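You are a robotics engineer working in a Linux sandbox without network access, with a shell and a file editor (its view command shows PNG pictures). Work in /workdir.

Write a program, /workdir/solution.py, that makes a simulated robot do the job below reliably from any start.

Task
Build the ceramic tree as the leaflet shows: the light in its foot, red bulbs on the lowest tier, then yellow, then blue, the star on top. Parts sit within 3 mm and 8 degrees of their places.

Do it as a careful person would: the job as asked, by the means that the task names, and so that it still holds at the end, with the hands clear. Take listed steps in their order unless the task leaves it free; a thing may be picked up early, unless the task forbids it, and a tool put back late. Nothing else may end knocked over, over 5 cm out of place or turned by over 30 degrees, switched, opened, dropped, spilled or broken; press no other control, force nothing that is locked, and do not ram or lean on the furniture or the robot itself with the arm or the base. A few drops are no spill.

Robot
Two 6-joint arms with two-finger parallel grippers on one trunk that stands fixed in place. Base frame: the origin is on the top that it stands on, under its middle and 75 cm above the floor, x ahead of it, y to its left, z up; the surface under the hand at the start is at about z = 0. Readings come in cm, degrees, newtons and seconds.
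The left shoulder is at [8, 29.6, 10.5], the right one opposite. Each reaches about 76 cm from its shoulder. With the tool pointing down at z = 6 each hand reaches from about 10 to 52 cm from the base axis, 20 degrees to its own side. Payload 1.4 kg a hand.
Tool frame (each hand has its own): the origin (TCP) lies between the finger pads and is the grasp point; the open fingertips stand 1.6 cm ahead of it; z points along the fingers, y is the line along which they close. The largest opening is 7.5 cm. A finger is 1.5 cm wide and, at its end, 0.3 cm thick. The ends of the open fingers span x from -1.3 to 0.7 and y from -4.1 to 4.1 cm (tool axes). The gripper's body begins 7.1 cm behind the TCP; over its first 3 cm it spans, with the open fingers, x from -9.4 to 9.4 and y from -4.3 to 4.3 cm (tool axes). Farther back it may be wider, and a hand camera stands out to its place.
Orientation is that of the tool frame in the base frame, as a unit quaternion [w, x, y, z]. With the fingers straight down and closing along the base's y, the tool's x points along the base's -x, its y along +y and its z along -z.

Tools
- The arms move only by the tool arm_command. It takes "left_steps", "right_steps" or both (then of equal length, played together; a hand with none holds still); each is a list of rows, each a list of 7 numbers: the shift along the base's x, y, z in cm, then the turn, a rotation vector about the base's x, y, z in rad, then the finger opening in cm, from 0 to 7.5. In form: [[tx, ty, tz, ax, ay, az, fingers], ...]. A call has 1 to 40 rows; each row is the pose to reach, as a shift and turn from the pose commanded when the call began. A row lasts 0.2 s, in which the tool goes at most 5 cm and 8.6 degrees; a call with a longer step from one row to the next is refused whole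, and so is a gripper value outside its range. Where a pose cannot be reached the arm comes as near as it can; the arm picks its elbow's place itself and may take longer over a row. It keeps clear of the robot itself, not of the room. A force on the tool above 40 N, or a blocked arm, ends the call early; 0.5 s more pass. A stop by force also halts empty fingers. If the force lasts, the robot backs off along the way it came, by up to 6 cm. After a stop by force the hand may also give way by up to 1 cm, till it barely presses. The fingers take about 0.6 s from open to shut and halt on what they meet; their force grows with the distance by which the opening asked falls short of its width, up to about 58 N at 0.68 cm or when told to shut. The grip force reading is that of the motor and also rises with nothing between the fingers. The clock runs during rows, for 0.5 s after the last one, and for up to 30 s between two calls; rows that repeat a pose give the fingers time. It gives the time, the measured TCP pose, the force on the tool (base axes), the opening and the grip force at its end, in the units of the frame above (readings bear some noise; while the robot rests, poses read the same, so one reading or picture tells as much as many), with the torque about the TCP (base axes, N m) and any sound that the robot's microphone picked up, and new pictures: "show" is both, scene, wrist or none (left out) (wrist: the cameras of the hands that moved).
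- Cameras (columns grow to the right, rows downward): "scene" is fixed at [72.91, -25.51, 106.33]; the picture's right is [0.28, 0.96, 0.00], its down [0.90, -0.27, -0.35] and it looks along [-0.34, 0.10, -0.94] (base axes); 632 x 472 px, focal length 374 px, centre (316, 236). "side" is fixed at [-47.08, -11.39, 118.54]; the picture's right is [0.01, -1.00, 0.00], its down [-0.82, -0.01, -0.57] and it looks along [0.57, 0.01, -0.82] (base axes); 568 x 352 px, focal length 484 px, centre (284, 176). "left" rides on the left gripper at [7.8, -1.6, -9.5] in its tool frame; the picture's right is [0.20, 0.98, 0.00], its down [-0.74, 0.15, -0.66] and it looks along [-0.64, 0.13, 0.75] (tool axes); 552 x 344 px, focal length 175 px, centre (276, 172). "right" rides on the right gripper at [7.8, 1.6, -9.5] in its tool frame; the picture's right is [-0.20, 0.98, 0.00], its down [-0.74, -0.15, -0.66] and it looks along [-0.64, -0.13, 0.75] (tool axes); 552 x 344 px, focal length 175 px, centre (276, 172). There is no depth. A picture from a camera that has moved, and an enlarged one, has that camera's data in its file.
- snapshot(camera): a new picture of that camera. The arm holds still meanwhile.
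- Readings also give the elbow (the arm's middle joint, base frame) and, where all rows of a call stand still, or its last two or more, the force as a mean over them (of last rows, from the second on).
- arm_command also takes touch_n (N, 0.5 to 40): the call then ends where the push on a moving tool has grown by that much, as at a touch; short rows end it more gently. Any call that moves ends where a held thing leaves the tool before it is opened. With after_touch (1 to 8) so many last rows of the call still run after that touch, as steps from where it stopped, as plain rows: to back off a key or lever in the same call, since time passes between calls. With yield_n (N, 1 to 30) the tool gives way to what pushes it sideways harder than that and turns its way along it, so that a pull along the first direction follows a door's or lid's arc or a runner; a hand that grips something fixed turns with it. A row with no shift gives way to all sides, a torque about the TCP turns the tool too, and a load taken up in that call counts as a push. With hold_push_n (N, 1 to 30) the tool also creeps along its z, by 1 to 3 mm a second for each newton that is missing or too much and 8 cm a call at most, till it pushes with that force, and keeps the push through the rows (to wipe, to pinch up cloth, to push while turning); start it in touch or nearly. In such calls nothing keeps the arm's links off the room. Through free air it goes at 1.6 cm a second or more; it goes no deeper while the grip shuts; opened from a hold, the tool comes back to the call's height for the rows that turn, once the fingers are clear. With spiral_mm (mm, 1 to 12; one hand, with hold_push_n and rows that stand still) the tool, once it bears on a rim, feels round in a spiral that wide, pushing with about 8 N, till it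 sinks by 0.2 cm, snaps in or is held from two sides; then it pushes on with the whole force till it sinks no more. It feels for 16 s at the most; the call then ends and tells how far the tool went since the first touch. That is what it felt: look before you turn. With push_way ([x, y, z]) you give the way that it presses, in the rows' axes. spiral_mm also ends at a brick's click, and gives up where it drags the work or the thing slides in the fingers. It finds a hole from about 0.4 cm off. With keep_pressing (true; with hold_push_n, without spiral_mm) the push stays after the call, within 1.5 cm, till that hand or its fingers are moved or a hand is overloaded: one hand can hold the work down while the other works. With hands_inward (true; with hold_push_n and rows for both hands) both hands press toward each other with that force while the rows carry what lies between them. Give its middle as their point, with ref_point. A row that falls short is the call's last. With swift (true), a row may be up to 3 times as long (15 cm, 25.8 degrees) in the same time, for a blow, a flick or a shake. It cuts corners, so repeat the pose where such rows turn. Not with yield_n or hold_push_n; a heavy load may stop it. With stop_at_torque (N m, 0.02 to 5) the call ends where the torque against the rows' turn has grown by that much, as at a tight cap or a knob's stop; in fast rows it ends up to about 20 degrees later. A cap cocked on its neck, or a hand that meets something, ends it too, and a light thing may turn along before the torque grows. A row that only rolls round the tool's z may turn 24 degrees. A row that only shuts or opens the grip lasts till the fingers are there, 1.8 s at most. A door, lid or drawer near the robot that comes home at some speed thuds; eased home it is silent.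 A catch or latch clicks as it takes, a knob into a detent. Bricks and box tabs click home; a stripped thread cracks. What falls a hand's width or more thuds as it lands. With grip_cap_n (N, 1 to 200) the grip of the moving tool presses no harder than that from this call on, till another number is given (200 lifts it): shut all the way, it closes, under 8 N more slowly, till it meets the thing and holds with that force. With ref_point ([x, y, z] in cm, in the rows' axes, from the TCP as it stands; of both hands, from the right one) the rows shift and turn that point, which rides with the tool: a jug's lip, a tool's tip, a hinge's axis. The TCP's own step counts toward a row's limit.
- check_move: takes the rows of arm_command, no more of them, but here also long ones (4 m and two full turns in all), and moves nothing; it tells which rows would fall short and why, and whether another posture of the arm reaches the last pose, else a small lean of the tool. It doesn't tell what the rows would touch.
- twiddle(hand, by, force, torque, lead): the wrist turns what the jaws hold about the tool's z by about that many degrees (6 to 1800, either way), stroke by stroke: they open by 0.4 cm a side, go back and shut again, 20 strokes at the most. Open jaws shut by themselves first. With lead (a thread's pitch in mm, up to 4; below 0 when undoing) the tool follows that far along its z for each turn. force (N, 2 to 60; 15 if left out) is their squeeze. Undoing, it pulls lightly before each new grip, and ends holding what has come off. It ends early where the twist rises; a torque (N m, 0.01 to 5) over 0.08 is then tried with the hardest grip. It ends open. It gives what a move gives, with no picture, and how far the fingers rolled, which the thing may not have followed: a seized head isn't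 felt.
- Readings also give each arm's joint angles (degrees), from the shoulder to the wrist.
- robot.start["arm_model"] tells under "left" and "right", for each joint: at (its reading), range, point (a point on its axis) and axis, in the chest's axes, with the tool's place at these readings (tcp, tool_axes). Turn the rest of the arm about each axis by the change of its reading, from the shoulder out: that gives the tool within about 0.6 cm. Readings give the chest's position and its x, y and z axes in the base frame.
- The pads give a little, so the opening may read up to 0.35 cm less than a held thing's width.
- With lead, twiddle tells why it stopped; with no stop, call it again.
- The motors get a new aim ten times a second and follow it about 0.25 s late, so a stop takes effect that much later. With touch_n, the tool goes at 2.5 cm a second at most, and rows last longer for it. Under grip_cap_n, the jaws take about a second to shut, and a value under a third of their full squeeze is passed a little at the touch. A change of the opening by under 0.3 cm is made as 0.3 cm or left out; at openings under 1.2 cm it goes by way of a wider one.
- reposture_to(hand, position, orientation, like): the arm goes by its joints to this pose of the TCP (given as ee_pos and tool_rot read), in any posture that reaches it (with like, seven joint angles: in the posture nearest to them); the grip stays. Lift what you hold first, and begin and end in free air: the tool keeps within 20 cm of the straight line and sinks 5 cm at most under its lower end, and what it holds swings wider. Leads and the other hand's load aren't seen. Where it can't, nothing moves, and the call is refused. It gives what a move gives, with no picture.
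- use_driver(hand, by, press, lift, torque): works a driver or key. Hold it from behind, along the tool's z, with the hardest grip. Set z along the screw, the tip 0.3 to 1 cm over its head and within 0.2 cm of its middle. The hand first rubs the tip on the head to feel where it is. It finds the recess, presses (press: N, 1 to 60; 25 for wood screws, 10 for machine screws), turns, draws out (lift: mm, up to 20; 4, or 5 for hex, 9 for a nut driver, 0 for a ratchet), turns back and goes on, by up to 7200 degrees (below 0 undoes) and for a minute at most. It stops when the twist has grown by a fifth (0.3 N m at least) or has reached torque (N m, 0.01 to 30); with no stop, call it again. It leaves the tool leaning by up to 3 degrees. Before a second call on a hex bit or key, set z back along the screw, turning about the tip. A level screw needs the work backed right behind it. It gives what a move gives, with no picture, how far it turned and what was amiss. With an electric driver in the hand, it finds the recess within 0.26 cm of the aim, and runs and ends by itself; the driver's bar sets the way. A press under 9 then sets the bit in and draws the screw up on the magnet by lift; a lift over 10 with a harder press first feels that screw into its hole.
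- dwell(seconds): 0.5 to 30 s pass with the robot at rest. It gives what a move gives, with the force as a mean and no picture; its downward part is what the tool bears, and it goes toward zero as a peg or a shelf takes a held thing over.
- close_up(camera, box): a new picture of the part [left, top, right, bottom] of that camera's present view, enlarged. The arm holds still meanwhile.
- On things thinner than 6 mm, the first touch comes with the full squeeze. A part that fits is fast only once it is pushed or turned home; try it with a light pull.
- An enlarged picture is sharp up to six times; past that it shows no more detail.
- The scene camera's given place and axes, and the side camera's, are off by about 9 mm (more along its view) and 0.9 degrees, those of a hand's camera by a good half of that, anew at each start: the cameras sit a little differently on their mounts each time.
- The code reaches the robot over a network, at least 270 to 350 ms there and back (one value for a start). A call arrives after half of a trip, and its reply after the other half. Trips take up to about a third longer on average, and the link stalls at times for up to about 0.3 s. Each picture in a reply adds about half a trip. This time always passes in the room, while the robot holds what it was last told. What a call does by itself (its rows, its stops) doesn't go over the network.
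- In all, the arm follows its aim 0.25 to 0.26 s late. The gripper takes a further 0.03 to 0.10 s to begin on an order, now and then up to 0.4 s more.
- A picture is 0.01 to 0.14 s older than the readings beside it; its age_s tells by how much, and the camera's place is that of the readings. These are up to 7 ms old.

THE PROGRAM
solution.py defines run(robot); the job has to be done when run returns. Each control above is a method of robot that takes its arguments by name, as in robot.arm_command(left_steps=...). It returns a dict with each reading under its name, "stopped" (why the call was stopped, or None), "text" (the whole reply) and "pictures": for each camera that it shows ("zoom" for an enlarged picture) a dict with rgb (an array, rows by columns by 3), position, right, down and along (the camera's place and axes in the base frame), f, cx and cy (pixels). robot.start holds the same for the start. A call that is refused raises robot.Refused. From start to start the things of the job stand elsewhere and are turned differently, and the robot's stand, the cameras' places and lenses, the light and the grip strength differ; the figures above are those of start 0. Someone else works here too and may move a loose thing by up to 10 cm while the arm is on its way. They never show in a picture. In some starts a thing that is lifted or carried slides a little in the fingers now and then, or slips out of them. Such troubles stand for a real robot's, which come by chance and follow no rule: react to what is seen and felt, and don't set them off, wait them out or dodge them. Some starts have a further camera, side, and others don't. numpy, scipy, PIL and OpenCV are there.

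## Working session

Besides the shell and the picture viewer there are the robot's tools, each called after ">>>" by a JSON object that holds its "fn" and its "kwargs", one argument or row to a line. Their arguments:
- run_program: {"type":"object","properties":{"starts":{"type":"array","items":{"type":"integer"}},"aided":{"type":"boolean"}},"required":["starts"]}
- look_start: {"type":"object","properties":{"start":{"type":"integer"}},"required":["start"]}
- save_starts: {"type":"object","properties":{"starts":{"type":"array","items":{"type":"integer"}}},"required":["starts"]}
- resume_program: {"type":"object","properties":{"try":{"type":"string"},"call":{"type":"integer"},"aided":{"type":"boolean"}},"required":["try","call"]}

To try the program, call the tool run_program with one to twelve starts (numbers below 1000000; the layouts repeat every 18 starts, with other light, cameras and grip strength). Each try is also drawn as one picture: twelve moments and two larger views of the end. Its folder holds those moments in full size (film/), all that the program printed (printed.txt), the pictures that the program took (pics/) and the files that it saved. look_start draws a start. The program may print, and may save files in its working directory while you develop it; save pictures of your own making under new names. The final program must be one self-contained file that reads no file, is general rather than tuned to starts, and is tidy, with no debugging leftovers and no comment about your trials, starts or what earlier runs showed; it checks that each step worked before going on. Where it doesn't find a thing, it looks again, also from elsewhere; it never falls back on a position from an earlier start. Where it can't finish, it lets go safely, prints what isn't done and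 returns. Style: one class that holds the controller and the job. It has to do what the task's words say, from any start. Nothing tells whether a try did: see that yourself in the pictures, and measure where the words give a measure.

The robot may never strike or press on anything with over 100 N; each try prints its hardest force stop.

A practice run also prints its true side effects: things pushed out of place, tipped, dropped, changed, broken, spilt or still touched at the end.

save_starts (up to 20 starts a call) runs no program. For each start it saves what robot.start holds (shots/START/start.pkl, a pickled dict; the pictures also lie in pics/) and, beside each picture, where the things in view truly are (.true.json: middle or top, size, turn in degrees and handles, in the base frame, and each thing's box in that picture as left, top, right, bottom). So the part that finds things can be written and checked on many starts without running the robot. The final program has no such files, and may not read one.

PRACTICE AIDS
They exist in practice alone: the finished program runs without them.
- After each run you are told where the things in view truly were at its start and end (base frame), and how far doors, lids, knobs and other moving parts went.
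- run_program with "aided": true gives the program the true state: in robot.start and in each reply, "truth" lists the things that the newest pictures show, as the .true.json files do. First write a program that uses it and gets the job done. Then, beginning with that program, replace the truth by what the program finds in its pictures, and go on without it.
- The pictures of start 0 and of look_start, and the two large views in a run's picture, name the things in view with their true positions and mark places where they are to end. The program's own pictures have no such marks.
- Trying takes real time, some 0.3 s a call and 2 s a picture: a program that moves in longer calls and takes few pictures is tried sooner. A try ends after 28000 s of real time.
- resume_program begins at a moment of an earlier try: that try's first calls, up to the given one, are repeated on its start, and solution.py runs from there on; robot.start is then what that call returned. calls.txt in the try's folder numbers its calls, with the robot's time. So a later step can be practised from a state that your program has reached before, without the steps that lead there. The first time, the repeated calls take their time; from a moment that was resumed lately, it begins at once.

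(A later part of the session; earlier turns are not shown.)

```bash
cd /workdir; cat dev/p1_geom.py
```

```text
"""Builds the ceramic tree of the leaflet with two soft arms and their cameras.

Every part is a set of convex solids whose outline is fitted to the pictures.  One
Kalman filter holds the places of the parts together with the errors of the arms and
cameras, so that a held part can be steered into its seat by sight.  Lengths are in cm.
"""
import itertools
from types import SimpleNamespace

import cv2
import numpy as np
from scipy.spatial import ConvexHull
from scipy.spatial.transform import Rotation

DEG = np.pi / 180
Z = np.array([0.0, 0.0, 1.0])


# ---------------------------------------------------------------- rigid motions

def shift(x=0.0, y=0.0, z=0.0):
    """Translations as 4x4 matrices; the arguments may be arrays."""
    place = np.stack(np.broadcast_arrays(x, y, z), -1)
    out = np.tile(np.eye(4), place.shape[:-1] + (1, 1))
    out[..., :3, 3] = place
    return out


def turn(axis, angle):
    """Rotations about axis 0, 1 or 2 as 4x4 matrices; the angle may be an array."""
    a, b = (axis + 1) % 3, (axis + 2) % 3
    out = np.tile(np.eye(4), np.shape(angle) + (1, 1))
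    out[..., a, a] = out[..., b, b] = np.cos(angle)
    out[..., b, a] = np.sin(angle)
    out[..., a, b] = -np.sin(angle)
    return out


def inverse(pose):
    out = pose.copy()
    out[..., :3, :3] = np.swapaxes(pose[..., :3, :3], -1, -2)
    out[..., :3, 3:] = -out[..., :3, :3] @ pose[..., :3, 3:]
    return out


def apply(pose, points):
    """Points (n, 3) carried by one pose or by each of many."""
    return np.asarray(points, float) @ np.swapaxes(pose[..., :3, :3], -1, -2) + pose[..., None, :3, 3]


def motion(twist):
    """The pose of a rotation vector followed by a translation."""
    out = shift(*twist[3:])
    out[:3, :3] = Rotation.from_rotvec(twist[:3]).as_matrix()
    return out


def twist_of(pose):
    return np.r_[Rotation.from_matrix(pose[:3, :3]).as_rotvec(), pose[:3, 3]]


def adjoint(pose):
    """Carries a twist from the pose's own frame into the outer one."""
    out = np.kron(np.eye(2), pose[:3, :3])
    out[3:, :3] = np.cross(pose[:3, 3], pose[:3, :3].T).T
    return out


def length(vectors):
    return np.linalg.norm(vectors, axis=-1)


def wrap(angle, period=2 * np.pi):
    return (angle + period / 2) % period - period / 2


def yaw_of(pose):
    return np.arctan2(pose[..., 1, 0], pose[..., 0, 0])


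def attitude(heading, tilt):
    """The tool pointing down, then tilted toward the heading; its camera trails behind."""
    return turn(2, heading) @ turn(1, np.pi - np.asarray(tilt))


# ---------------------------------------------------------------- arm kinematics

UPPER_ARM, FOREARM, FOREARM_RISE, WRIST = 26.4, 24.5, 6.0, 7.4
SHOULDER, FLANGE = (2.0, 0.0, 10.5), (16.63, 0.0, -4.4)
JOINT_RANGE = np.array([[-145, -60, 27, -88, -88, -118], [145, 118, 160, 88, 88, 118]]) * DEG
JOINT_AXES = ((2, 1), (1, 1), (1, 1), (1, 1), (2, -1), (0, 1))
JOINT_LAG = np.array([0.2, 0.38, 0.46, 0.32, 0.27, 0.26]) * DEG
STIFFNESS, MOST_GIVE = np.array([8000, 8000, 8000, 1000, 1000, 1000]), 7 * DEG


def links(base, joints):
    """Frames of the six joints and of the tool, shaped (..., 7, 4, 4)."""
    steps = (base, shift(*SHOULDER), shift(z=UPPER_ARM) @ turn(1, -np.pi / 2),
             shift(FOREARM, 0, FOREARM_RISE), shift(WRIST), shift())
    frames, frame = [], np.eye(4)
    for k, (step, (axis, sign)) in enumerate(zip(steps, JOINT_AXES)):
        frame = frame @ step @ turn(axis, sign * joints[..., k])
        frames.append(frame)
    frames.append(frame @ shift(*FLANGE) @ turn(1, np.pi / 2))
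    return np.stack(frames, -3)


def tool_pose(base, joints):
    return links(base, joints)[..., 6, :, :]


def solve_joints(base, pose):
    """Elbow-up joint angles for tool poses; a pose out of reach gives a straight elbow."""
    flange = inverse(base) @ pose @ turn(1, -np.pi / 2) @ inverse(shift(*FLANGE))
    centre = flange[..., :3, 3]
    swing = np.arctan2(centre[..., 1], centre[..., 0])
    local = turn(2, -swing) @ flange
    side = -np.arcsin(np.clip(local[..., 1, 0], -1, 1))
    pitch = np.arctan2(-local[..., 2, 0], local[..., 0, 0])
    rest = turn(2, side) @ turn(1, -pitch) @ local
    out = length(centre[..., :2]) - WRIST * np.cos(pitch) - SHOULDER[0]
    up = centre[..., 2] + WRIST * np.sin(pitch) - SHOULDER[2]
    span, lower = np.hypot(out, up), np.hypot(FOREARM, FOREARM_RISE)

    def corner(a, b, opposite):
        return np.arccos(np.clip((a * a + b * b - opposite * opposite) / (2 * a * b), -1, 1))

    shoulder = np.arctan2(out, up) - corner(UPPER_ARM, span, lower)
    elbow = np.pi - corner(UPPER_ARM, lower, span) + np.arctan2(FOREARM_RISE, FOREARM)
    wrist = wrap(pitch - shoulder - elbow + np.pi / 2)
    return np.stack([swing, shoulder, elbow, wrist, side, np.arctan2(rest[..., 2, 1], rest[..., 1, 1])], -1)


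def give(base, joints, weight):
    """The angles by which the joints' commands have to lead for the arm to bear a weight in newtons."""
    frames = links(base, joints)
    levers = [sign * np.cross(frames[..., k, :3, axis], frames[..., 6, :3, 3] - frames[..., k, :3, 3])[..., 2]
              for k, (axis, sign) in enumerate(JOINT_AXES)]
    return weight * np.stack(levers, -1) / STIFFNESS


def joint_margin(joints):
    return np.minimum(joints - JOINT_RANGE[0], JOINT_RANGE[1] - joints).min(-1)


def spaced(base, path, step, angle):
    """Joint angles along a path such that the tool goes at most step cm and that angle between two.

    Long steps are eased in and out, and a nearly straight elbow slows them, lest the arm sway.
    """
    run = np.r_[0, np.cumsum(abs(np.diff(path, axis=0)).max(1) + 1e-9)]
    marks = np.linspace(0, run[-1], 20 + int(run[-1] / (2 * DEG)))
    joints = np.stack([np.interp(marks, run, column) for column in np.transpose(path)], 1)
    poses = tool_pose(base, joints)
    moves = inverse(poses[:-1]) @ poses[1:]
    effort = np.max([length(moves[:, :3, 3]) / step, Rotation.from_matrix(moves[:, :3, :3]).magnitude() / angle,
                     abs(np.diff(joints[:, 2])) / (step * min(2.5 * DEG, 0.06 * joints[:, 2].min()))], 0)
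    effort, ramp = np.r_[0, np.cumsum(effort + 1e-9)], max(step / 1.2, 1)
    counts = 1 + np.arange(int(effort[-1] + ramp))
    pace = np.r_[0, np.cumsum(np.minimum(np.minimum(counts, counts[::-1]), ramp))]
    marks = np.interp(pace / pace[-1] * effort[-1], effort, marks)
    return np.stack([np.interp(marks, run, column) for column in np.transpose(path)], 1)


# ---------------------------------------------------------------- convex solids

def solid(corners, paint=None, blur=0.02, axis=None):
    """The hull of some corners.  A painted solid's outline is tracked, true to within blur.

    axis is the (x, y) of the upright line about which a round solid looks the same when turned.
    """
    corners = np.asarray(corners, float)
    centre = (corners.min(0) + corners.max(0)) / 2
    planes = np.unique(ConvexHull(corners).equations.round(5), axis=0)
    return SimpleNamespace(corners=corners, planes=planes, centre=centre, paint=paint, blur=blur, axis=axis,
                           radius=length(corners - centre).max())


def lathe(profile, paint=None, blur=0.02, at=(0.0, 0.0), sides=28):
    """A solid of revolution about z from (radius, height) pairs."""
    angles = (np.arange(sides) + 0.5) * 2 * np.pi / sides
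    grow = np.sqrt(2) if sides == 4 else 1 + (np.pi / sides) ** 2 / 3
    return solid([(at[0] + r * grow * np.cos(a), at[1] + r * grow * np.sin(a), z)
                  for r, z in profile for a in angles], paint, blur, None if sides == 4 else at)


def disc(radius, z, paint, blur=0.02, **shape):
    return lathe([(radius, z - 0.01), (radius, z)], paint, blur, **shape)


def box(xs, ys, zs, paint=None, blur=0.02):
    return solid(list(itertools.product(xs, ys, zs)), paint, blur)


def rod(start, end, radius):
    cube = np.array(list(itertools.product((-0.6, 0.6), repeat=3)))
    ball = radius * np.vstack([cube, np.eye(3), -np.eye(3)])
    return solid(np.vstack([ball + start, ball + end]))


def cast(eye, rays, scene):
    """How far along each ray the first solid of the scene [(pose, solids)] lies, and its paint."""
    depth, paint = np.full(len(rays), np.inf), np.full(len(rays), '', object)
    units = rays / length(rays)[:, None]
    for pose, solids in scene:
        origin, local = (eye - pose[:3, 3]) @ pose[:3, :3], units @ pose[:3, :3]
        for piece in solids:
            toward = piece.centre - origin
            near = np.flatnonzero(toward @ toward - (local @ toward) ** 2 < piece.radius ** 2)
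            if not len(near):
                continue
            slope = local[near] @ piece.planes[:, :3].T
            reach = -(piece.planes[:, :3] @ origin + piece.planes[:, 3]) / np.where(slope == 0, 1e-12, slope)
            enter = np.where(slope < 0, reach, -np.inf).max(1)
            hit = (enter > 0) & (enter < np.where(slope < 0, np.inf, reach).min(1)) & (enter < depth[near])
            depth[near[hit]], paint[near[hit]] = enter[hit], piece.paint
    return depth, paint


# ---------------------------------------------------------------- outlines in pictures

# Weights on red, green and blue that make a paint brighter than what lies around it.
PAINTS = {'red': (1.0, -1.25, 0.0), 'yellow': (0.5, 0.4, -1.5), 'blue': (-0.7, -0.3, 1.1),
          'green': (-1.2, 1.2, 0.0), 'white': (0.0, 0.0, 1.0), 'dark': (-0.45, -0.35, -0.2),
          'grey': (-1.2, 0.0, 1.6), 'crease': (0.6, 0.9, 0.5), 'finger': (-0.45, -0.35, -0.2)}
# Pixels by which a glossy paint's edge shows inside its true outline.
SHEEN = {'red': 0.5, 'yellow': 0.5, 'blue': 0.35, 'dark': 0.35, 'white': -0.1}


def project(picture, points):
    """Pixels of points given in the camera's frame."""
    return picture['f'] * points[..., :2] / np.maximum(points[..., 2:], 1e-3) + (picture['cx'], picture['cy'])


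def unproject(picture, pixels):
    flat = (np.asarray(pixels, float) - (picture['cx'], picture['cy'])) / picture['f']
    return np.concatenate([flat, np.ones_like(flat[..., :1])], -1)


def in_frame(picture, pixels, border=0.0):
    size = np.array(picture['rgb'].shape[1::-1])
    return ((pixels > border) & (pixels < size - border)).all(-1)


def sample(image, pixels):
    """Bilinear look-up at an (n, m, 2) array of pixels."""
    return cv2.remap(image, (pixels - 0.5).astype(np.float32), None, cv2.INTER_LINEAR,
                     borderMode=cv2.BORDER_REPLICATE)


def outline(picture, pose, solids, scene):
    """The visible outline of painted solids at a pose; pose and scene are in the camera's frame."""
    rows = []
    for number, piece in enumerate(solids):
        corners = apply(pose, piece.corners)
        if piece.paint is None or corners[:, 2].min() < 1:
            continue
        pixels = project(picture, corners)
        first = cv2.convexHull(pixels.astype(np.float32), returnPoints=False)[:, 0]
        second = np.roll(first, -1)
        sides = pixels[second] - pixels[first]
        run = np.r_[0, np.cumsum(length(sides))]
        count = int(np.clip(run[-1] / 5, 8, 70))
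        along = (np.arange(count) + 0.5) * run[-1] / count
        k = np.searchsorted(run, along) - 1
        share = (along - run[k]) / (run[k + 1] - run[k])
        point = piece.corners[first[k]] + share[:, None] * (piece.corners[second[k]] - piece.corners[first[k]])
        normal = sides[k, ::-1] * (1, -1) / length(sides[k])[:, None]
        lever = point[:, :2] if piece.axis is None else np.tile(piece.axis, (count, 1))
        rows.append(np.c_[point, normal, np.full(count, number), lever])
    rows = np.vstack(rows) if rows else np.empty((0, 8))
    paint = np.array([piece.paint for piece in solids], object)[rows[:, 5].astype(int)]
    points = apply(pose, rows[:, :3])
    pixels = project(picture, points)
    beside = pixels + rows[:, 3:5] * np.maximum(1.0, 0.06 * picture['f'] / points[:, 2:])
    depth, behind = cast(np.zeros(3), unproject(picture, beside), scene + [(pose, solids)])
    free = depth - length(points) > np.where(behind == 'finger', 1.0, -0.25)
    keep = in_frame(picture, pixels, 3) & free & ((behind != paint) | (paint == 'crease'))
    unsigned = (paint == 'crease') | ((paint == 'white') & np.equal(behind, None))
    rows, paint = rows[keep], paint[keep]
    return SimpleNamespace(points=rows[:, :3], normals=rows[:, 3:5], levers=rows[:, 6:], pixels=pixels[keep],
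                           paint=paint, scale=picture['f'] / points[keep, 2], unsigned=unsigned[keep],
                           blur=np.array([piece.blur for piece in solids])[rows[:, 5].astype(int)],
                           weights=np.array([PAINTS[p] for p in paint]).reshape(-1, 3))


def find_edges(image, edge, reach):
    """For each outline point the offset in pixels of the best step along its normal, and its height."""
    steps = np.arange(-np.ceil(reach.max()) - 2, np.ceil(reach.max()) + 2.1, 0.5)
    along = edge.normals[:, ::-1] * (1, -1)
    places = edge.pixels[:, None] + edge.normals[:, None] * steps[:, None]
    colours = sum(sample(image, places + side * along[:, None]) for side in (-1, 0, 1)) / 3
    profile = np.einsum('nkc,nc->nk', colours, edge.weights)
    fall = profile[:, :-4] - profile[:, 4:]
    fall[edge.unsigned] = abs(fall[edge.unsigned])
    steps = steps[2:-2]
    peak = (fall[:, 1:-1] >= fall[:, :-2]) & (fall[:, 1:-1] >= fall[:, 2:])
    best = (np.sqrt(np.maximum(fall[:, 1:-1], 0)) * peak
            * np.exp(-0.7 * (steps[1:-1] / reach[:, None]) ** 2)).argmax(1) + 1
    before, height, after = (fall[np.arange(len(best)), best + k] for k in (-1, 0, 1))
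    fine = np.clip(0.5 * (before - after) / np.minimum(before - 2 * height + after, -1e-6), -0.5, 0.5)
    return steps[best] + 0.5 * fine + [SHEEN.get(paint, 0) for paint in edge.paint], height


def edge_rates(picture, pose, edge, directions=None):
    """Pixels by which each outline point moves along its normal per unit twist of the body."""
    directions = edge.normals if directions is None else np.tile(directions, (len(edge.points), 1))
    points = apply(pose, edge.points)
    pull = np.c_[directions, -(directions * points[:, :2]).sum(1) / points[:, 2]] * edge.scale[:, None]
    pull = pull @ pose[:3, :3]
    spin = edge.levers[:, 0] * pull[:, 1] - edge.levers[:, 1] * pull[:, 0]
    return np.c_[np.cross(edge.points, pull)[:, :2], spin, pull]


def sweep_outline(picture, pose, spread, solids, scene, planes):
    """Tries poses on a grid within the spread (a covariance); gives the best and its score.

    planes keeps the smoothed colour planes of the picture from one call to the next.
    """
    edge = outline(picture, pose, solids, scene)
    if len(edge.points) < 10:
        return pose, 0.0
    values, vectors = np.linalg.eigh(spread)
    root = vectors * np.sqrt(np.maximum(values, 0))
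    flow = np.stack([edge_rates(picture, pose, edge, way) @ root for way in np.eye(2)], 1)
    values, vectors = np.linalg.eigh(np.einsum('nia,nib->ab', flow, flow) / len(flow))
    root, flow, sigma = root @ vectors, flow @ vectors, np.sqrt(np.maximum(values, 1e-9))
    finest = 1.4 ** np.round(np.log(max(1.0, 0.13 * edge.scale.mean())) / np.log(1.4))
    centre, limits = np.zeros(6), np.where(sigma > 0.1 * sigma[-1], 3.6 * sigma, 0)
    while True:
        step = finest
        while np.prod(2 * np.floor(limits / step) + 1) > 5000:
            step *= 1.4
        counts = (limits / step).astype(int)
        grid = centre + (np.indices(2 * counts + 1).reshape(6, -1).T - counts) * step / sigma
        grid = grid[(grid ** 2).sum(1) < max(14, centre @ centre + 1)]
        total, count = np.zeros(len(grid)), 6.0
        for paint in set(edge.paint):
            if (paint, step) not in planes:
                plane = picture['rgb'].astype(np.float32) @ np.float32(PAINTS[paint])
                planes[paint, step] = cv2.GaussianBlur(plane, (0, 0), 0.6 * step)
            some = np.flatnonzero(edge.paint == paint)
            some = some[::1 + len(some) // 60]
            places = edge.pixels[some, None] + np.swapaxes(flow[some] @ grid.T, 1, 2)
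            inner, outer = (sample(planes[paint, step], places + side * step * edge.normals[some, None])
                            for side in (-1.4, 1.4))
            total += np.tanh(np.where(edge.unsigned[some, None], abs(inner - outer), inner - outer) / 50).sum(0)
            count += len(some)
        score = total / count - 0.01 * (grid ** 2).sum(1)
        centre, limits = grid[score.argmax()], np.minimum(limits, 1.2 * step)
        if step == finest:
            return pose @ motion(root @ centre), score.max()


def fit_outline(picture, pose, expected, spread, solids, scene):
    """Refines a pose on the picture's edges, held by a prior (expected pose, covariance).

    Gives the pose, the picture's information matrix on it, the share of the outline that
    met an edge and the number of outline points; None where too little of it is in view.
    """
    image = cv2.GaussianBlur(picture['rgb'].astype(np.float32), (0, 0), 0.6)
    for width in (0.3, 0.18, 0.1, 0.06):
        edge = outline(picture, pose, solids, scene)
        if len(edge.points) < 10:
            return None
        noise = np.hypot(0.35, edge.blur * edge.scale)
        reach = 1.0 + np.hypot(width, 2 * edge.blur) * edge.scale
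        offsets, height = find_edges(image, edge, reach)
        rates, start = edge_rates(picture, pose, edge), twist_of(inverse(expected) @ pose)
        step = np.zeros(6)
        for tolerance in (reach / 2, reach / 4 + noise, 1.5 * noise, 1.5 * noise):
            weight = np.clip(height / 20, 0, 1) / noise ** 2 / (1 + ((offsets - rates @ step) / tolerance) ** 2) ** 2
            information = 0.25 * (rates.T * weight) @ rates
            pull = 0.25 * (rates.T * weight) @ (offsets + rates @ start)
            step = spread @ np.linalg.solve(np.eye(6) + information @ spread, pull) - start
        pose = pose @ motion(step)
    met = (abs(offsets - rates @ step) < 2.5 * noise) & (height > 10)
    return SimpleNamespace(pose=pose, information=information, count=len(met),
                           share=np.average(met, weights=np.where(edge.unsigned, 0.4, 1.0)))
```

```bash
cd /workdir; cat dev/p2_things.py dev/p6_job.py
```

```text
def square_turn(picture, pose, scene):
    """By how much the foot's square spigot is turned from a pose; None where the picture doesn't tell.

    Its faint straight edges add up when the picture, laid flat on its top, is summed along them.
    """
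    cell, inner, outer, height = 0.05, 1.75, 3.3, 5.4
    scale = picture['f'] / length(pose[:3, 3])
    if scale < 12:
        return None
    x, y = np.meshgrid(*2 * [np.arange(-outer, outer, cell)])
    points = apply(pose, np.c_[x.ravel(), y.ravel(), np.full(x.size, height)])
    pixels = project(picture, points)
    shown = in_frame(picture, pixels, 3) & (cast(np.zeros(3), points, scene)[0] > length(points))
    ring = (np.hypot(x, y) > inner) & (np.hypot(x, y) < outer)
    used = cv2.erode(np.uint8(ring & shown.reshape(x.shape)), np.ones((5, 5))) > 0
    if used.sum() < 0.3 * ring.sum():
        return None
    shade = cv2.GaussianBlur(np.log(np.float32(picture['rgb']).sum(2) + 30), (0, 0), max(0.6, 0.7 * cell * scale))
    slopes = np.stack(np.gradient(sample(shade, pixels.reshape(*x.shape, 2)))[::-1], -1)[used]
    slopes, places = slopes / (length(slopes)[:, None] + 0.03), np.c_[x[used], y[used]]
    score = np.reshape([(np.bincount(np.int32((places @ way + outer) / cell), slopes @ way) ** 2).sum()
                        for way in turn(2, np.arange(180) * DEG)[:, :2, 0]], (2, 90)).sum(0)
    return wrap(score.argmax() * DEG, np.pi / 2) if score.max() > 3.5 * np.median(score) else None


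def colour_masks(rgb):
    """Where each of the parts' colours shows."""
    red, green, blue = cv2.split(cv2.GaussianBlur(rgb.astype(np.float32), (0, 0), 0.7))
    return {'green': (green > 1.06 * red + 2) & (green > blue),
            'white': (blue > 0.78 * red) & (blue > 100) & (red > 0.95 * green),
            'yellow': (blue < 0.45 * green) & (green > 0.62 * red) & (red > 80),
            'red': (red > 1.75 * green) & (red > 75),
            'blue': (blue > 1.25 * red + 4) & (blue > 1.1 * green + 4)}


def white_balance(rgb):
    """Gains that give the table's wood its usual colour."""
    pixels = rgb.reshape(-1, 3)[::7].astype(float)
    wood = pixels[(pixels[:, 0] > 1.12 * pixels[:, 1]) & (pixels[:, 0] > 1.5 * pixels[:, 2]) & (pixels[:, 0] > 80)]
    return (190, 158, 111) / np.median(wood, 0) if len(wood) > 500 else np.ones(3)


def blobs(mask):
    """The convex outlines of a mask's patches, largest first."""
    closed = cv2.morphologyEx(mask.astype(np.uint8), cv2.MORPH_CLOSE, np.ones((3, 3)))
    _, labels, stats, _ = cv2.connectedComponentsWithStats(closed)
    for label in 1 + np.argsort(-stats[1:, 4])[:40]:
        left, top, width, height, area = stats[label]
        if area >= 14:
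            inside = np.argwhere(labels[top:top + height, left:left + width] == label)[:, ::-1] + (left, top)
            yield hull_of((hull_of(inside)[:, None] + [(0, 0.5), (1, 0.5), (0.5, 0), (0.5, 1)]).reshape(-1, 2))


def hull_of(pixels):
    return cv2.convexHull(np.float32(pixels))[:, 0]


def middle_of(hull):
    moments = cv2.moments(hull)
    return np.float32([moments['m10'], moments['m01']]) / max(moments['m00'], 1e-9)


def likeness(first, second):
    """The overlap of two convex outlines laid middle on middle, from 0 to 1."""
    common = cv2.intersectConvexConvex(first - middle_of(first), second - middle_of(second))[0]
    return common / (cv2.contourArea(first) + cv2.contourArea(second) - common)


# ---------------------------------------------------------------- the things

SPIGOT, SOCKET_TOP, PEG, BOARD_TOP = 1.6, 1.76, 1.07, 1.7
WALL, TABLE_DEPTH = 21.0, 80.0
GAPE = 1.6
QUARTER = np.pi / 2
TURNS = np.arange(24) * np.pi / 12
LYING = shift(z=0.6) @ turn(1, QUARTER) @ shift(z=-1.8)


def model(solids, colour=None, **traits):
    """A kind of thing.  Traits of a part: the height of the fingertips on it (grip), its width
    and the force there, how deep it goes into its seat, the turn after which it looks the same
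    (period), and how many such turns have to be tried till it fits (keys).  Its bulk is the size
    of the marks by which it is known in a picture."""
    corners = np.vstack([piece.corners for piece in solids])
    tinted = [piece.corners for piece in solids if piece.paint in (colour, 'crease' if colour == 'green' else 'grey')]
    traits = {'weight': 0.0, 'period': 0, 'keys': 1, 'parting': GAPE, 'pegged': False, 'seats': {},
              'rests': shift()[None], **traits}
    radius = length(corners[:, :2]).max()
    return SimpleNamespace(solids=solids, corners=corners, colour=colour, tinted=np.vstack(tinted) if colour else None,
                           height=corners[:, 2].max(), radius=radius, bulk=radius if colour else 0.3, **traits)


def spigot(half, foot, paint='crease'):
    top = foot + SPIGOT
    return [lathe([(half, foot), (half, top - 0.25), (half - 0.25, top)], paint, 0.05, sides=4),
            disc(half + 0.03, top - 0.28, paint, 0.05, sides=4)]


def tier(profile, half, ring, phase, weight, bulb_kind, next_kind):
    top = profile[-1][1]
    places = ring * np.c_[np.cos(phase + TURNS[::6]), np.sin(phase + TURNS[::6])]
    solids = [lathe([(profile[0][0] - 0.35, 0)] + profile, 'green', 0.1)] + spigot(half, top)
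    for at in places:
        solids += [lathe([(0.772, 0.26), (0.772, SOCKET_TOP - 0.04), (0.73, SOCKET_TOP - 0.01)], 'white', at=at),
                   disc(0.286, SOCKET_TOP, 'dark', at=at)]
    return model(solids, 'green', grip=top + 0.45, width=2 * half, force=40, weight=weight, depth=SPIGOT,
                 period=QUARTER, rests=turn(2, TURNS[:6]), sockets=np.c_[places, np.zeros(4)],
                 seats={bulb_kind: shift(*places.T, SOCKET_TOP - PEG), next_kind: shift(z=[top])})


def tip():
    """The tree's tip.  Its sixteen boughs don't tell which way the square socket beneath them is turned."""
    bough = [(middle + r * np.cos(a), r * np.sin(a), z) for a in TURNS[::2]
             for middle, r, z in ((2.5, 0.45, 0), (2.52, 0.51, 0.5), (1.82, 0.4, 1.8))]
    solids = [solid(apply(turn(2, k * QUARTER / 4), bough), 'green', 0.03) for k in range(16)]
    solids += [lathe([(2.5, 0), (1.9, 1.8)]), lathe([(2.18, 1.9), (1.16, 3.47)], 'green', 0.05),
               lathe([(0.875, 3.47), (0.875, 5.02), (0.8, 5.1)], 'crease'), disc(0.31, 5.11, 'dark')]
    return model(solids, 'green', grip=4.05, width=1.78, force=30, depth=SPIGOT, period=QUARTER / 4, keys=4,
                 seats={'star': shift(z=[4.1])})


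def peg(colour):
    return lathe([(0.157, 0), (0.239, 0.17), (0.239, PEG)], colour)


def bulb(colour):
    return model([peg(colour), lathe([(0.59, PEG), (0.6, 2.25), (0.475, 2.85), (0.097, 3.7)], colour, 0.03)], colour,
                 grip=PEG + 0.55, width=1.2, force=20, depth=PEG, parting=0.6, pegged=True,
                 rests=np.concatenate([shift()[None], turn(2, TURNS) @ LYING]))


def star():
    solids = [peg('yellow'), lathe([(0.51, 1.0), (0.51, 2.5)], 'yellow')]
    for angle in np.arange(5) * 72 * DEG:
        kite = [(r * np.sin(angle + side), 3.04 + r * np.cos(angle + side))
                for r, side in ((0, 0), (1.95, 0), (0.91, -36 * DEG), (0.91, 36 * DEG))]
        solids.append(solid([(x, y, z) for x, z in kite for y in (-0.385, 0.385)], 'yellow', 0.03))
    return model(solids, 'yellow', grip=2.65, width=0.8, force=20, depth=1.0, period=np.pi, pegged=True,
                 rests=shift(z=BOARD_TOP - 1.0) @ turn(2, TURNS[:12]))


def board():
    """The peg board; the star's hole is its origin."""
    holes = np.array([(0, 0)] + list(itertools.product(4.6 + 3.7 * np.arange(4), (-3.7, 0, 3.7))))
    return model([box((-2.6, 18.3), (-5.7, 5.7), (0, BOARD_TOP))]
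                 + [disc(0.29, BOARD_TOP + 0.01, 'dark', 0.03, at=at) for at in holes], holes=holes)


def leaflet():
    """The leaning sheet with its green drawings, and the wall behind it."""
    sheet = turn(1, 32 * DEG)
    drawings = np.array([(-5.2, 22.5, 2.1), (-15.1, 21.2, 2.0), (15.1, 13.0, 2.3), (5.0, 12.4, 2.0), (-5.1, 11.8, 2.2),
                         (-15.1, 11.2, 2.0), (15.1, 2.8, 1.9), (-5.1, 4.2, 2.2), (-15.2, 4.5, 3.3)])
    face = apply(sheet, list(itertools.product([0], (-21, 21), (0, 29.7))))
    solids = [solid(np.vstack([face, [(17, -21, 0), (17, 21, 0)]])), box((WALL, 60), (-200, 200), (0, 200))]
    solids += [solid(apply(sheet @ shift(-0.05, y, z) @ turn(1, QUARTER), disc(r, 0, None).corners), 'green', 0.3)
               for y, z, r in drawings]
    paper = list(itertools.product([0], (-19.7, -10.3, 0, 10.3, 19.7), (2.5, 12, 21))) + [(0, 5, 6.5), (0, 5, 24.5)]
    return model(solids, green=apply(sheet, np.c_[np.zeros(9), drawings[:, :2]]), white=apply(sheet, paper),
                 neither=np.vstack([apply(sheet, [(0, 15, 22)]), [(-2, y, 0) for y in range(-18, 19, 9)]]))


MODELS = {
    'foot': model([lathe([(6.62, 0), (6.62, 1.18)]), lathe([(6.62, 1.18), (4.3, 2.15)], 'white'),
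                   lathe([(4.3, 2.15), (3.9, 4.0)], 'dark'), disc(3.9, 4.01, 'crease', 0.05),
                   disc(1.58, 5.61, 'crease', 0.05)] + spigot(2.28, 4.0, None), 'white',
                  grip=4.45, width=4.56, force=50, weight=10.0, depth=0, period=QUARTER, rests=turn(2, TURNS[:6:2]),
                  seats={'light': shift(z=[4.4]), 'large tier': shift(z=[4.0])}),
    'light': model([lathe([(1.5, 0), (1.5, 2.08)], 'grey'), disc(1.5, 2.09, 'crease'),
                    lathe([(0.8, 2.08), (0.65, 2.27), (0.1, 2.6)], 'yellow', 0.05)], 'white',
                   grip=1.55, width=3.0, force=25, depth=1.2),
    'large tier': tier([(6.87, 0.36), (5.92, 2.0), (4.42, 4.4)], 1.79, 7.19, QUARTER / 2, 3.5,
                       'red bulb', 'medium tier'),
    'medium tier': tier([(5.49, 0.28), (4.76, 1.8), (3.41, 4.0)], 1.39, 5.79, 0, 2.1,
                        'yellow bulb', 'small tier'),
    'small tier': tier([(4.19, 0.25), (3.52, 1.8), (2.51, 3.6)], 1.03, 4.49, QUARTER / 2, 1.1,
                       'blue bulb', 'tip'),
    'tip': tip(),
    'red bulb': bulb('red'), 'yellow bulb': bulb('yellow'), 'blue bulb': bulb('blue'),
    'star': star(), 'board': board(), 'leaflet': leaflet()}

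# The leaflet's steps: which kind of part goes onto which.
STEPS = [(guest, host) for host in MODELS for guest in MODELS[host].seats]
KIT = ['foot'] + [guest for guest, host in STEPS for _ in MODELS[host].seats[guest]]


# ---------------------------------------------------------------- the robot's shape

# A finger by stations along it: z, x of its front and back edge, thickness.
FINGER = np.array([(1.21, 0.74, -0.28, 0.28), (1.0, 0.72, -0.55, 0.32), (-0.05, 0.7, -1.7, 0.53),
                   (-1.44, 0.74, -2.84, 0.76), (-5.4, 0.73, -6.04, 2.42)])
PINCH = np.array([0.15, 0.0, 0.8])
GRIPPER = [box((-9.4, 0.8), (-4.6, 4.6), (-8.5, -5.4)), rod((-4.4, 0, -9), (-4.4, 0, -19), 3.6)]
LIMBS = [[lathe([(5.0, 0), (5.0, 14)], sides=8)], [rod((0, 0, 0), (0, 0, UPPER_ARM), 4.2)],
         [rod((0, 0, 0), (4, 0, FOREARM_RISE), 4.2), rod((4, 0, FOREARM_RISE), (FOREARM, 0, FOREARM_RISE), 3.8)],
         [rod((0, 0, 0), (WRIST, 0, 0), 4.5)]]
STAND = [lathe([(4.8, 0), (4.8, 5.5)], sides=12), rod((0, 0, 5), (-19, 0, 59), 2.8),
         rod((-16, -4, 68), (-16, 4, 68), 7.0)] + [box((2.4, 9.6), (y - 10, y + 10), (0, 0.6)) for y in (-30, 30)]

# The arms keep this far from the stand and from each other's base.
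KEEP_OUT = STAND + [lathe([(6.0, 0), (6.0, 7.5)], sides=12), rod((0, 0, 5), (-19, 0, 59), 4.0)]
PLINTH = [lathe([(9.5, 0), (9.5, 12)], sides=12)]


def fingers(opening):
    return [solid([(x, side * (opening / 2 + y), z) for z, front, back, thickness in stations
                   for x in (front, back) for y in (0.028 - 0.043 * z, thickness)], 'finger', blur)
            for side in (-1, 1) for stations, blur in ((FINGER[:4], 0.02), (FINGER[3:], 0.05))]


def hand_balls(opening, lens):
    """Balls (x, y, z, radius) that cover the hand, the bulky parts with some room to spare."""
    finger = [(0.6, 1.07, 0.14), (-0.2, 1.07, 0.14), (0.55, 0.55, 0.2), (-0.85, 0.5, 0.2), (0.45, -0.05, 0.27),
              (-1.45, -0.1, 0.27), (0.35, -1.44, 0.4), (-1.05, -1.44, 0.4), (-2.45, -1.44, 0.4), (0.1, -3.0, 0.8),
              (-1.7, -3.2, 0.8), (-3.5, -3.2, 0.8), (-0.2, -4.8, 1.2), (-2.6, -4.8, 1.2), (-5.0, -4.9, 1.2)]
    return np.array([(x, side * (opening / 2 + r), z, r) for x, z, r in finger for side in (-1, 1)]
                    + [(x, y, -7.0, 2.1) for x in (-7.9, -4.4, -0.7) for y in (-3.2, 0, 3.2)]
                    + [(-4.4, 0, z, 4.6) for z in (-10.5, -14, -18)]
                    + [(*(lens + (0.3, 0, -0.3)), 2.5), (4.0, lens[1] / 2, -10.5, 1.8)])


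def limb_balls(frames):
    """Centres of balls of 5.5 cm radius along the upper arm, the forearm and the wrist."""
    return np.concatenate([apply(frames[:, 1], np.outer((12, 19, UPPER_ARM), Z)),
                           apply(frames[:, 2], [(x, 0, FOREARM_RISE) for x in (4, 11, 18, FOREARM)]),
                           frames[:, None, 4, :3, 3]], 1)


def part_balls(part):
    """Balls that fill a part, in its own frame."""
    radius = min(part.radius, 1.2)
    reach = part.radius - radius
    rings = [(r * np.cos(a), r * np.sin(a), radius, radius)
             for r, angles in ((reach, TURNS[::2]), (reach / 2, TURNS[::4])) if r > 0.5 for a in angles]
    return np.array(rings + [(0, 0, z, radius) for z in (radius, part.height - radius)])


def gaps(centres, radii, pose, solids, horizon):
    """For each row of balls the least gap to some solids, up to the horizon."""
    local = apply(inverse(pose), centres)
    least = np.full(local.shape[:-1], float(horizon))
    for piece in solids:
        rough = length(local - piece.centre) - piece.radius - radii
        near = rough < least
        if near.any():
            exact = (local[near] @ piece.planes[:, :3].T + piece.planes[:, 3]).max(1) - radii[near.nonzero()[-1]]
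            least[near] = np.minimum(least[near], np.maximum(rough[near], exact))
    return least.min(-1)


def grasp(part, pose, tilt):
    """The tool's poses on a part at some poses, tilted from the part's axis about the line along which it closes."""
    tips = np.array([(x, 0, z) for z, *edges, _ in FINGER[:3] for x in edges])
    hold = attitude(0, tilt) @ shift(*-PINCH)
    tool = pose @ shift(z=part.grip - apply(hold, tips)[..., 2].min(-1)) @ hold
    floor = np.maximum(apply(pose, part.corners)[..., 2].min(-1), 0) + 0.25
    return shift(z=np.maximum(floor - apply(tool, tips)[..., 2].min(-1), 0)) @ tool

    # ------------------------------------------------------------ exploring

    def explore(self):
        """Finds the leaflet and the parts, and learns the errors of both arms."""
        for camera in self.cameras:
            if camera.parent is None and self.one('leaflet') is None:
                self.find_leaflet(SimpleNamespace(camera=camera, picture=camera.picture, planes={}))
        for arm, swing in itertools.product(self.arms[::-1], (0, 35, -35)):
            if self.one('leaflet') is None:
                self.route(arm, np.array([swing, -20, 90, 65, 0, 0]) * DEG)
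                self.find_leaflet(self.shoot(arm.camera))
        for arm in self.arms:
            self.choose_rest(arm)
            self.park(arm)
        for view in self.survey():
            self.study(view)
        for arm in self.arms:
            self.attempt(self.calibrate, arm)
        self.search(*KIT)

    def calibrate(self, arm):
        """Looks at the big things near an arm from several sides, and at its own fingers."""
        marks = [thing for thing in self.things if thing.model.colour in ('green', 'white')]
        marks.sort(key=lambda thing: abs(length(thing.pose[:3, 3] - arm.base[:3, 3]) - 35) - 4 * thing.model.radius)
        headings = []
        for mark, opening in zip(marks[:2] * 3, (7.5, 4.5, 2.0)):
            if self.visit(self.top_of(mark), (24, 32, 42), headings, [arm], opening):
                self.locate(self.shoot(arm.camera, np.array(arm.camera.picture['rgb'].shape[1::-1]) / 2, 3.0), arm)
                self.look(arm, [])

    def top_of(self, thing):
        """A point just above a thing."""
        corners = self.outline_points(thing)
        return np.r_[(corners.min(0) + corners.max(0))[:2] / 2, corners[:, 2].max() + 0.2]

    def outline_points(self, thing):
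        return apply(self.world(thing), thing.model.corners)

    def visit(self, point, distances, headings=None, arms=None, opening=None):
        """Brings the camera with the best view to a point, from a heading not yet in the list; gives its arm."""
        headings, options = [] if headings is None else headings, []
        for arm in arms or [arm for arm in self.arms if arm.held is None]:
            poses, cost = self.viewpoints(arm, point, distances)
            cost += sum(2 + 2 * np.cos(yaw_of(poses) - heading) for heading in headings)
            options.append((cost.min(), arm, poses[cost.argmin()]))
        cost, arm, pose = min(options, key=lambda option: option[0])
        if not np.isfinite(cost):
            return None
        headings.append(yaw_of(pose))
        self.travel(arm, pose, opening)
        return arm

    def inspect(self, thing):
        """Looks closely at a thing, from another side too if need be.

        True where it is there, False where it plainly isn't, None where its place stays hidden.
        """
        headings, verdict = [], None
        for _ in range(2):
            arm = self.visit(self.top_of(thing), (20, 26, 34), headings)
            if arm and self.look(arm, [thing], self.outline_points(thing), 3):
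                return True
            if arm and self.in_sight(SimpleNamespace(camera=arm.camera, picture=arm.camera.picture),
                                     self.outline_points(thing), 0, [thing]).mean() > 0.5:
                verdict = False
        return verdict

    def square_up(self, foot):
        """Looks down on the foot, from one side after another, till it is known how it is turned."""
        headings = []
        while self.relation(None, foot)[2][2, 2] > (4 * DEG) ** 2 and len(headings) < 4:
            arm = self.visit(self.top_of(foot), (20, 26, 34), headings)
            if arm is None:
                return
            if not self.look(arm, [foot]):
                self.refind(foot)
                raise RuntimeError('the foot is not where it was')
            self.look(arm, [foot], self.outline_points(foot), 0)

    def loose(self, kind):
        return [thing for thing in self.things if thing.kind == kind and thing.seat is None]

    def views(self):
        """Ever more laborious pictures: from where the hands are, from the fixed cameras, then from all around."""
        for arm in self.arms:
            if abs(arm.joints - arm.rest).max() > 10 * DEG:
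                yield self.shoot(arm.camera)
                self.park(arm)
        spots = GROUND[self.on_table(GROUND, 2)]
        worth = np.exp(-length(spots[:, None, :2] - np.array(self.places)).min(1) / 8)
        worth *= 1 + 4 * np.exp(-length(spots[:, :2] - self.last_loss) / 12)
        seen = np.zeros(len(spots), bool)
        for view in self.survey():
            seen |= self.in_sight(view, spots, 3)
            yield view
        worth[seen] *= 0.25
        for _ in range(16):
            target = spots[(worth * ((length(spots[:, None] - spots) < 14) @ worth)).argmax()]
            worth[length(spots - target) < 7] *= 0.1
            arm = self.visit(target, (26, 34, 44))
            if arm:
                view = self.shoot(arm.camera)
                worth[self.in_sight(view, spots, 3) & (length(spots - arm.pose[:3, 3]) < 28)] *= 0.1
                yield view

    def search(self, *kinds):
        """Looks the table over until loose parts of these kinds show, as many of each as are named."""
        views = self.views()
        while missing := [kind for kind in kinds if len(self.loose(kind)) < kinds.count(kind)]:
            view = next(views, None)
            if view is None:
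                raise LookupError(f'no {missing[0]} is to be seen')
            self.study(view)
```

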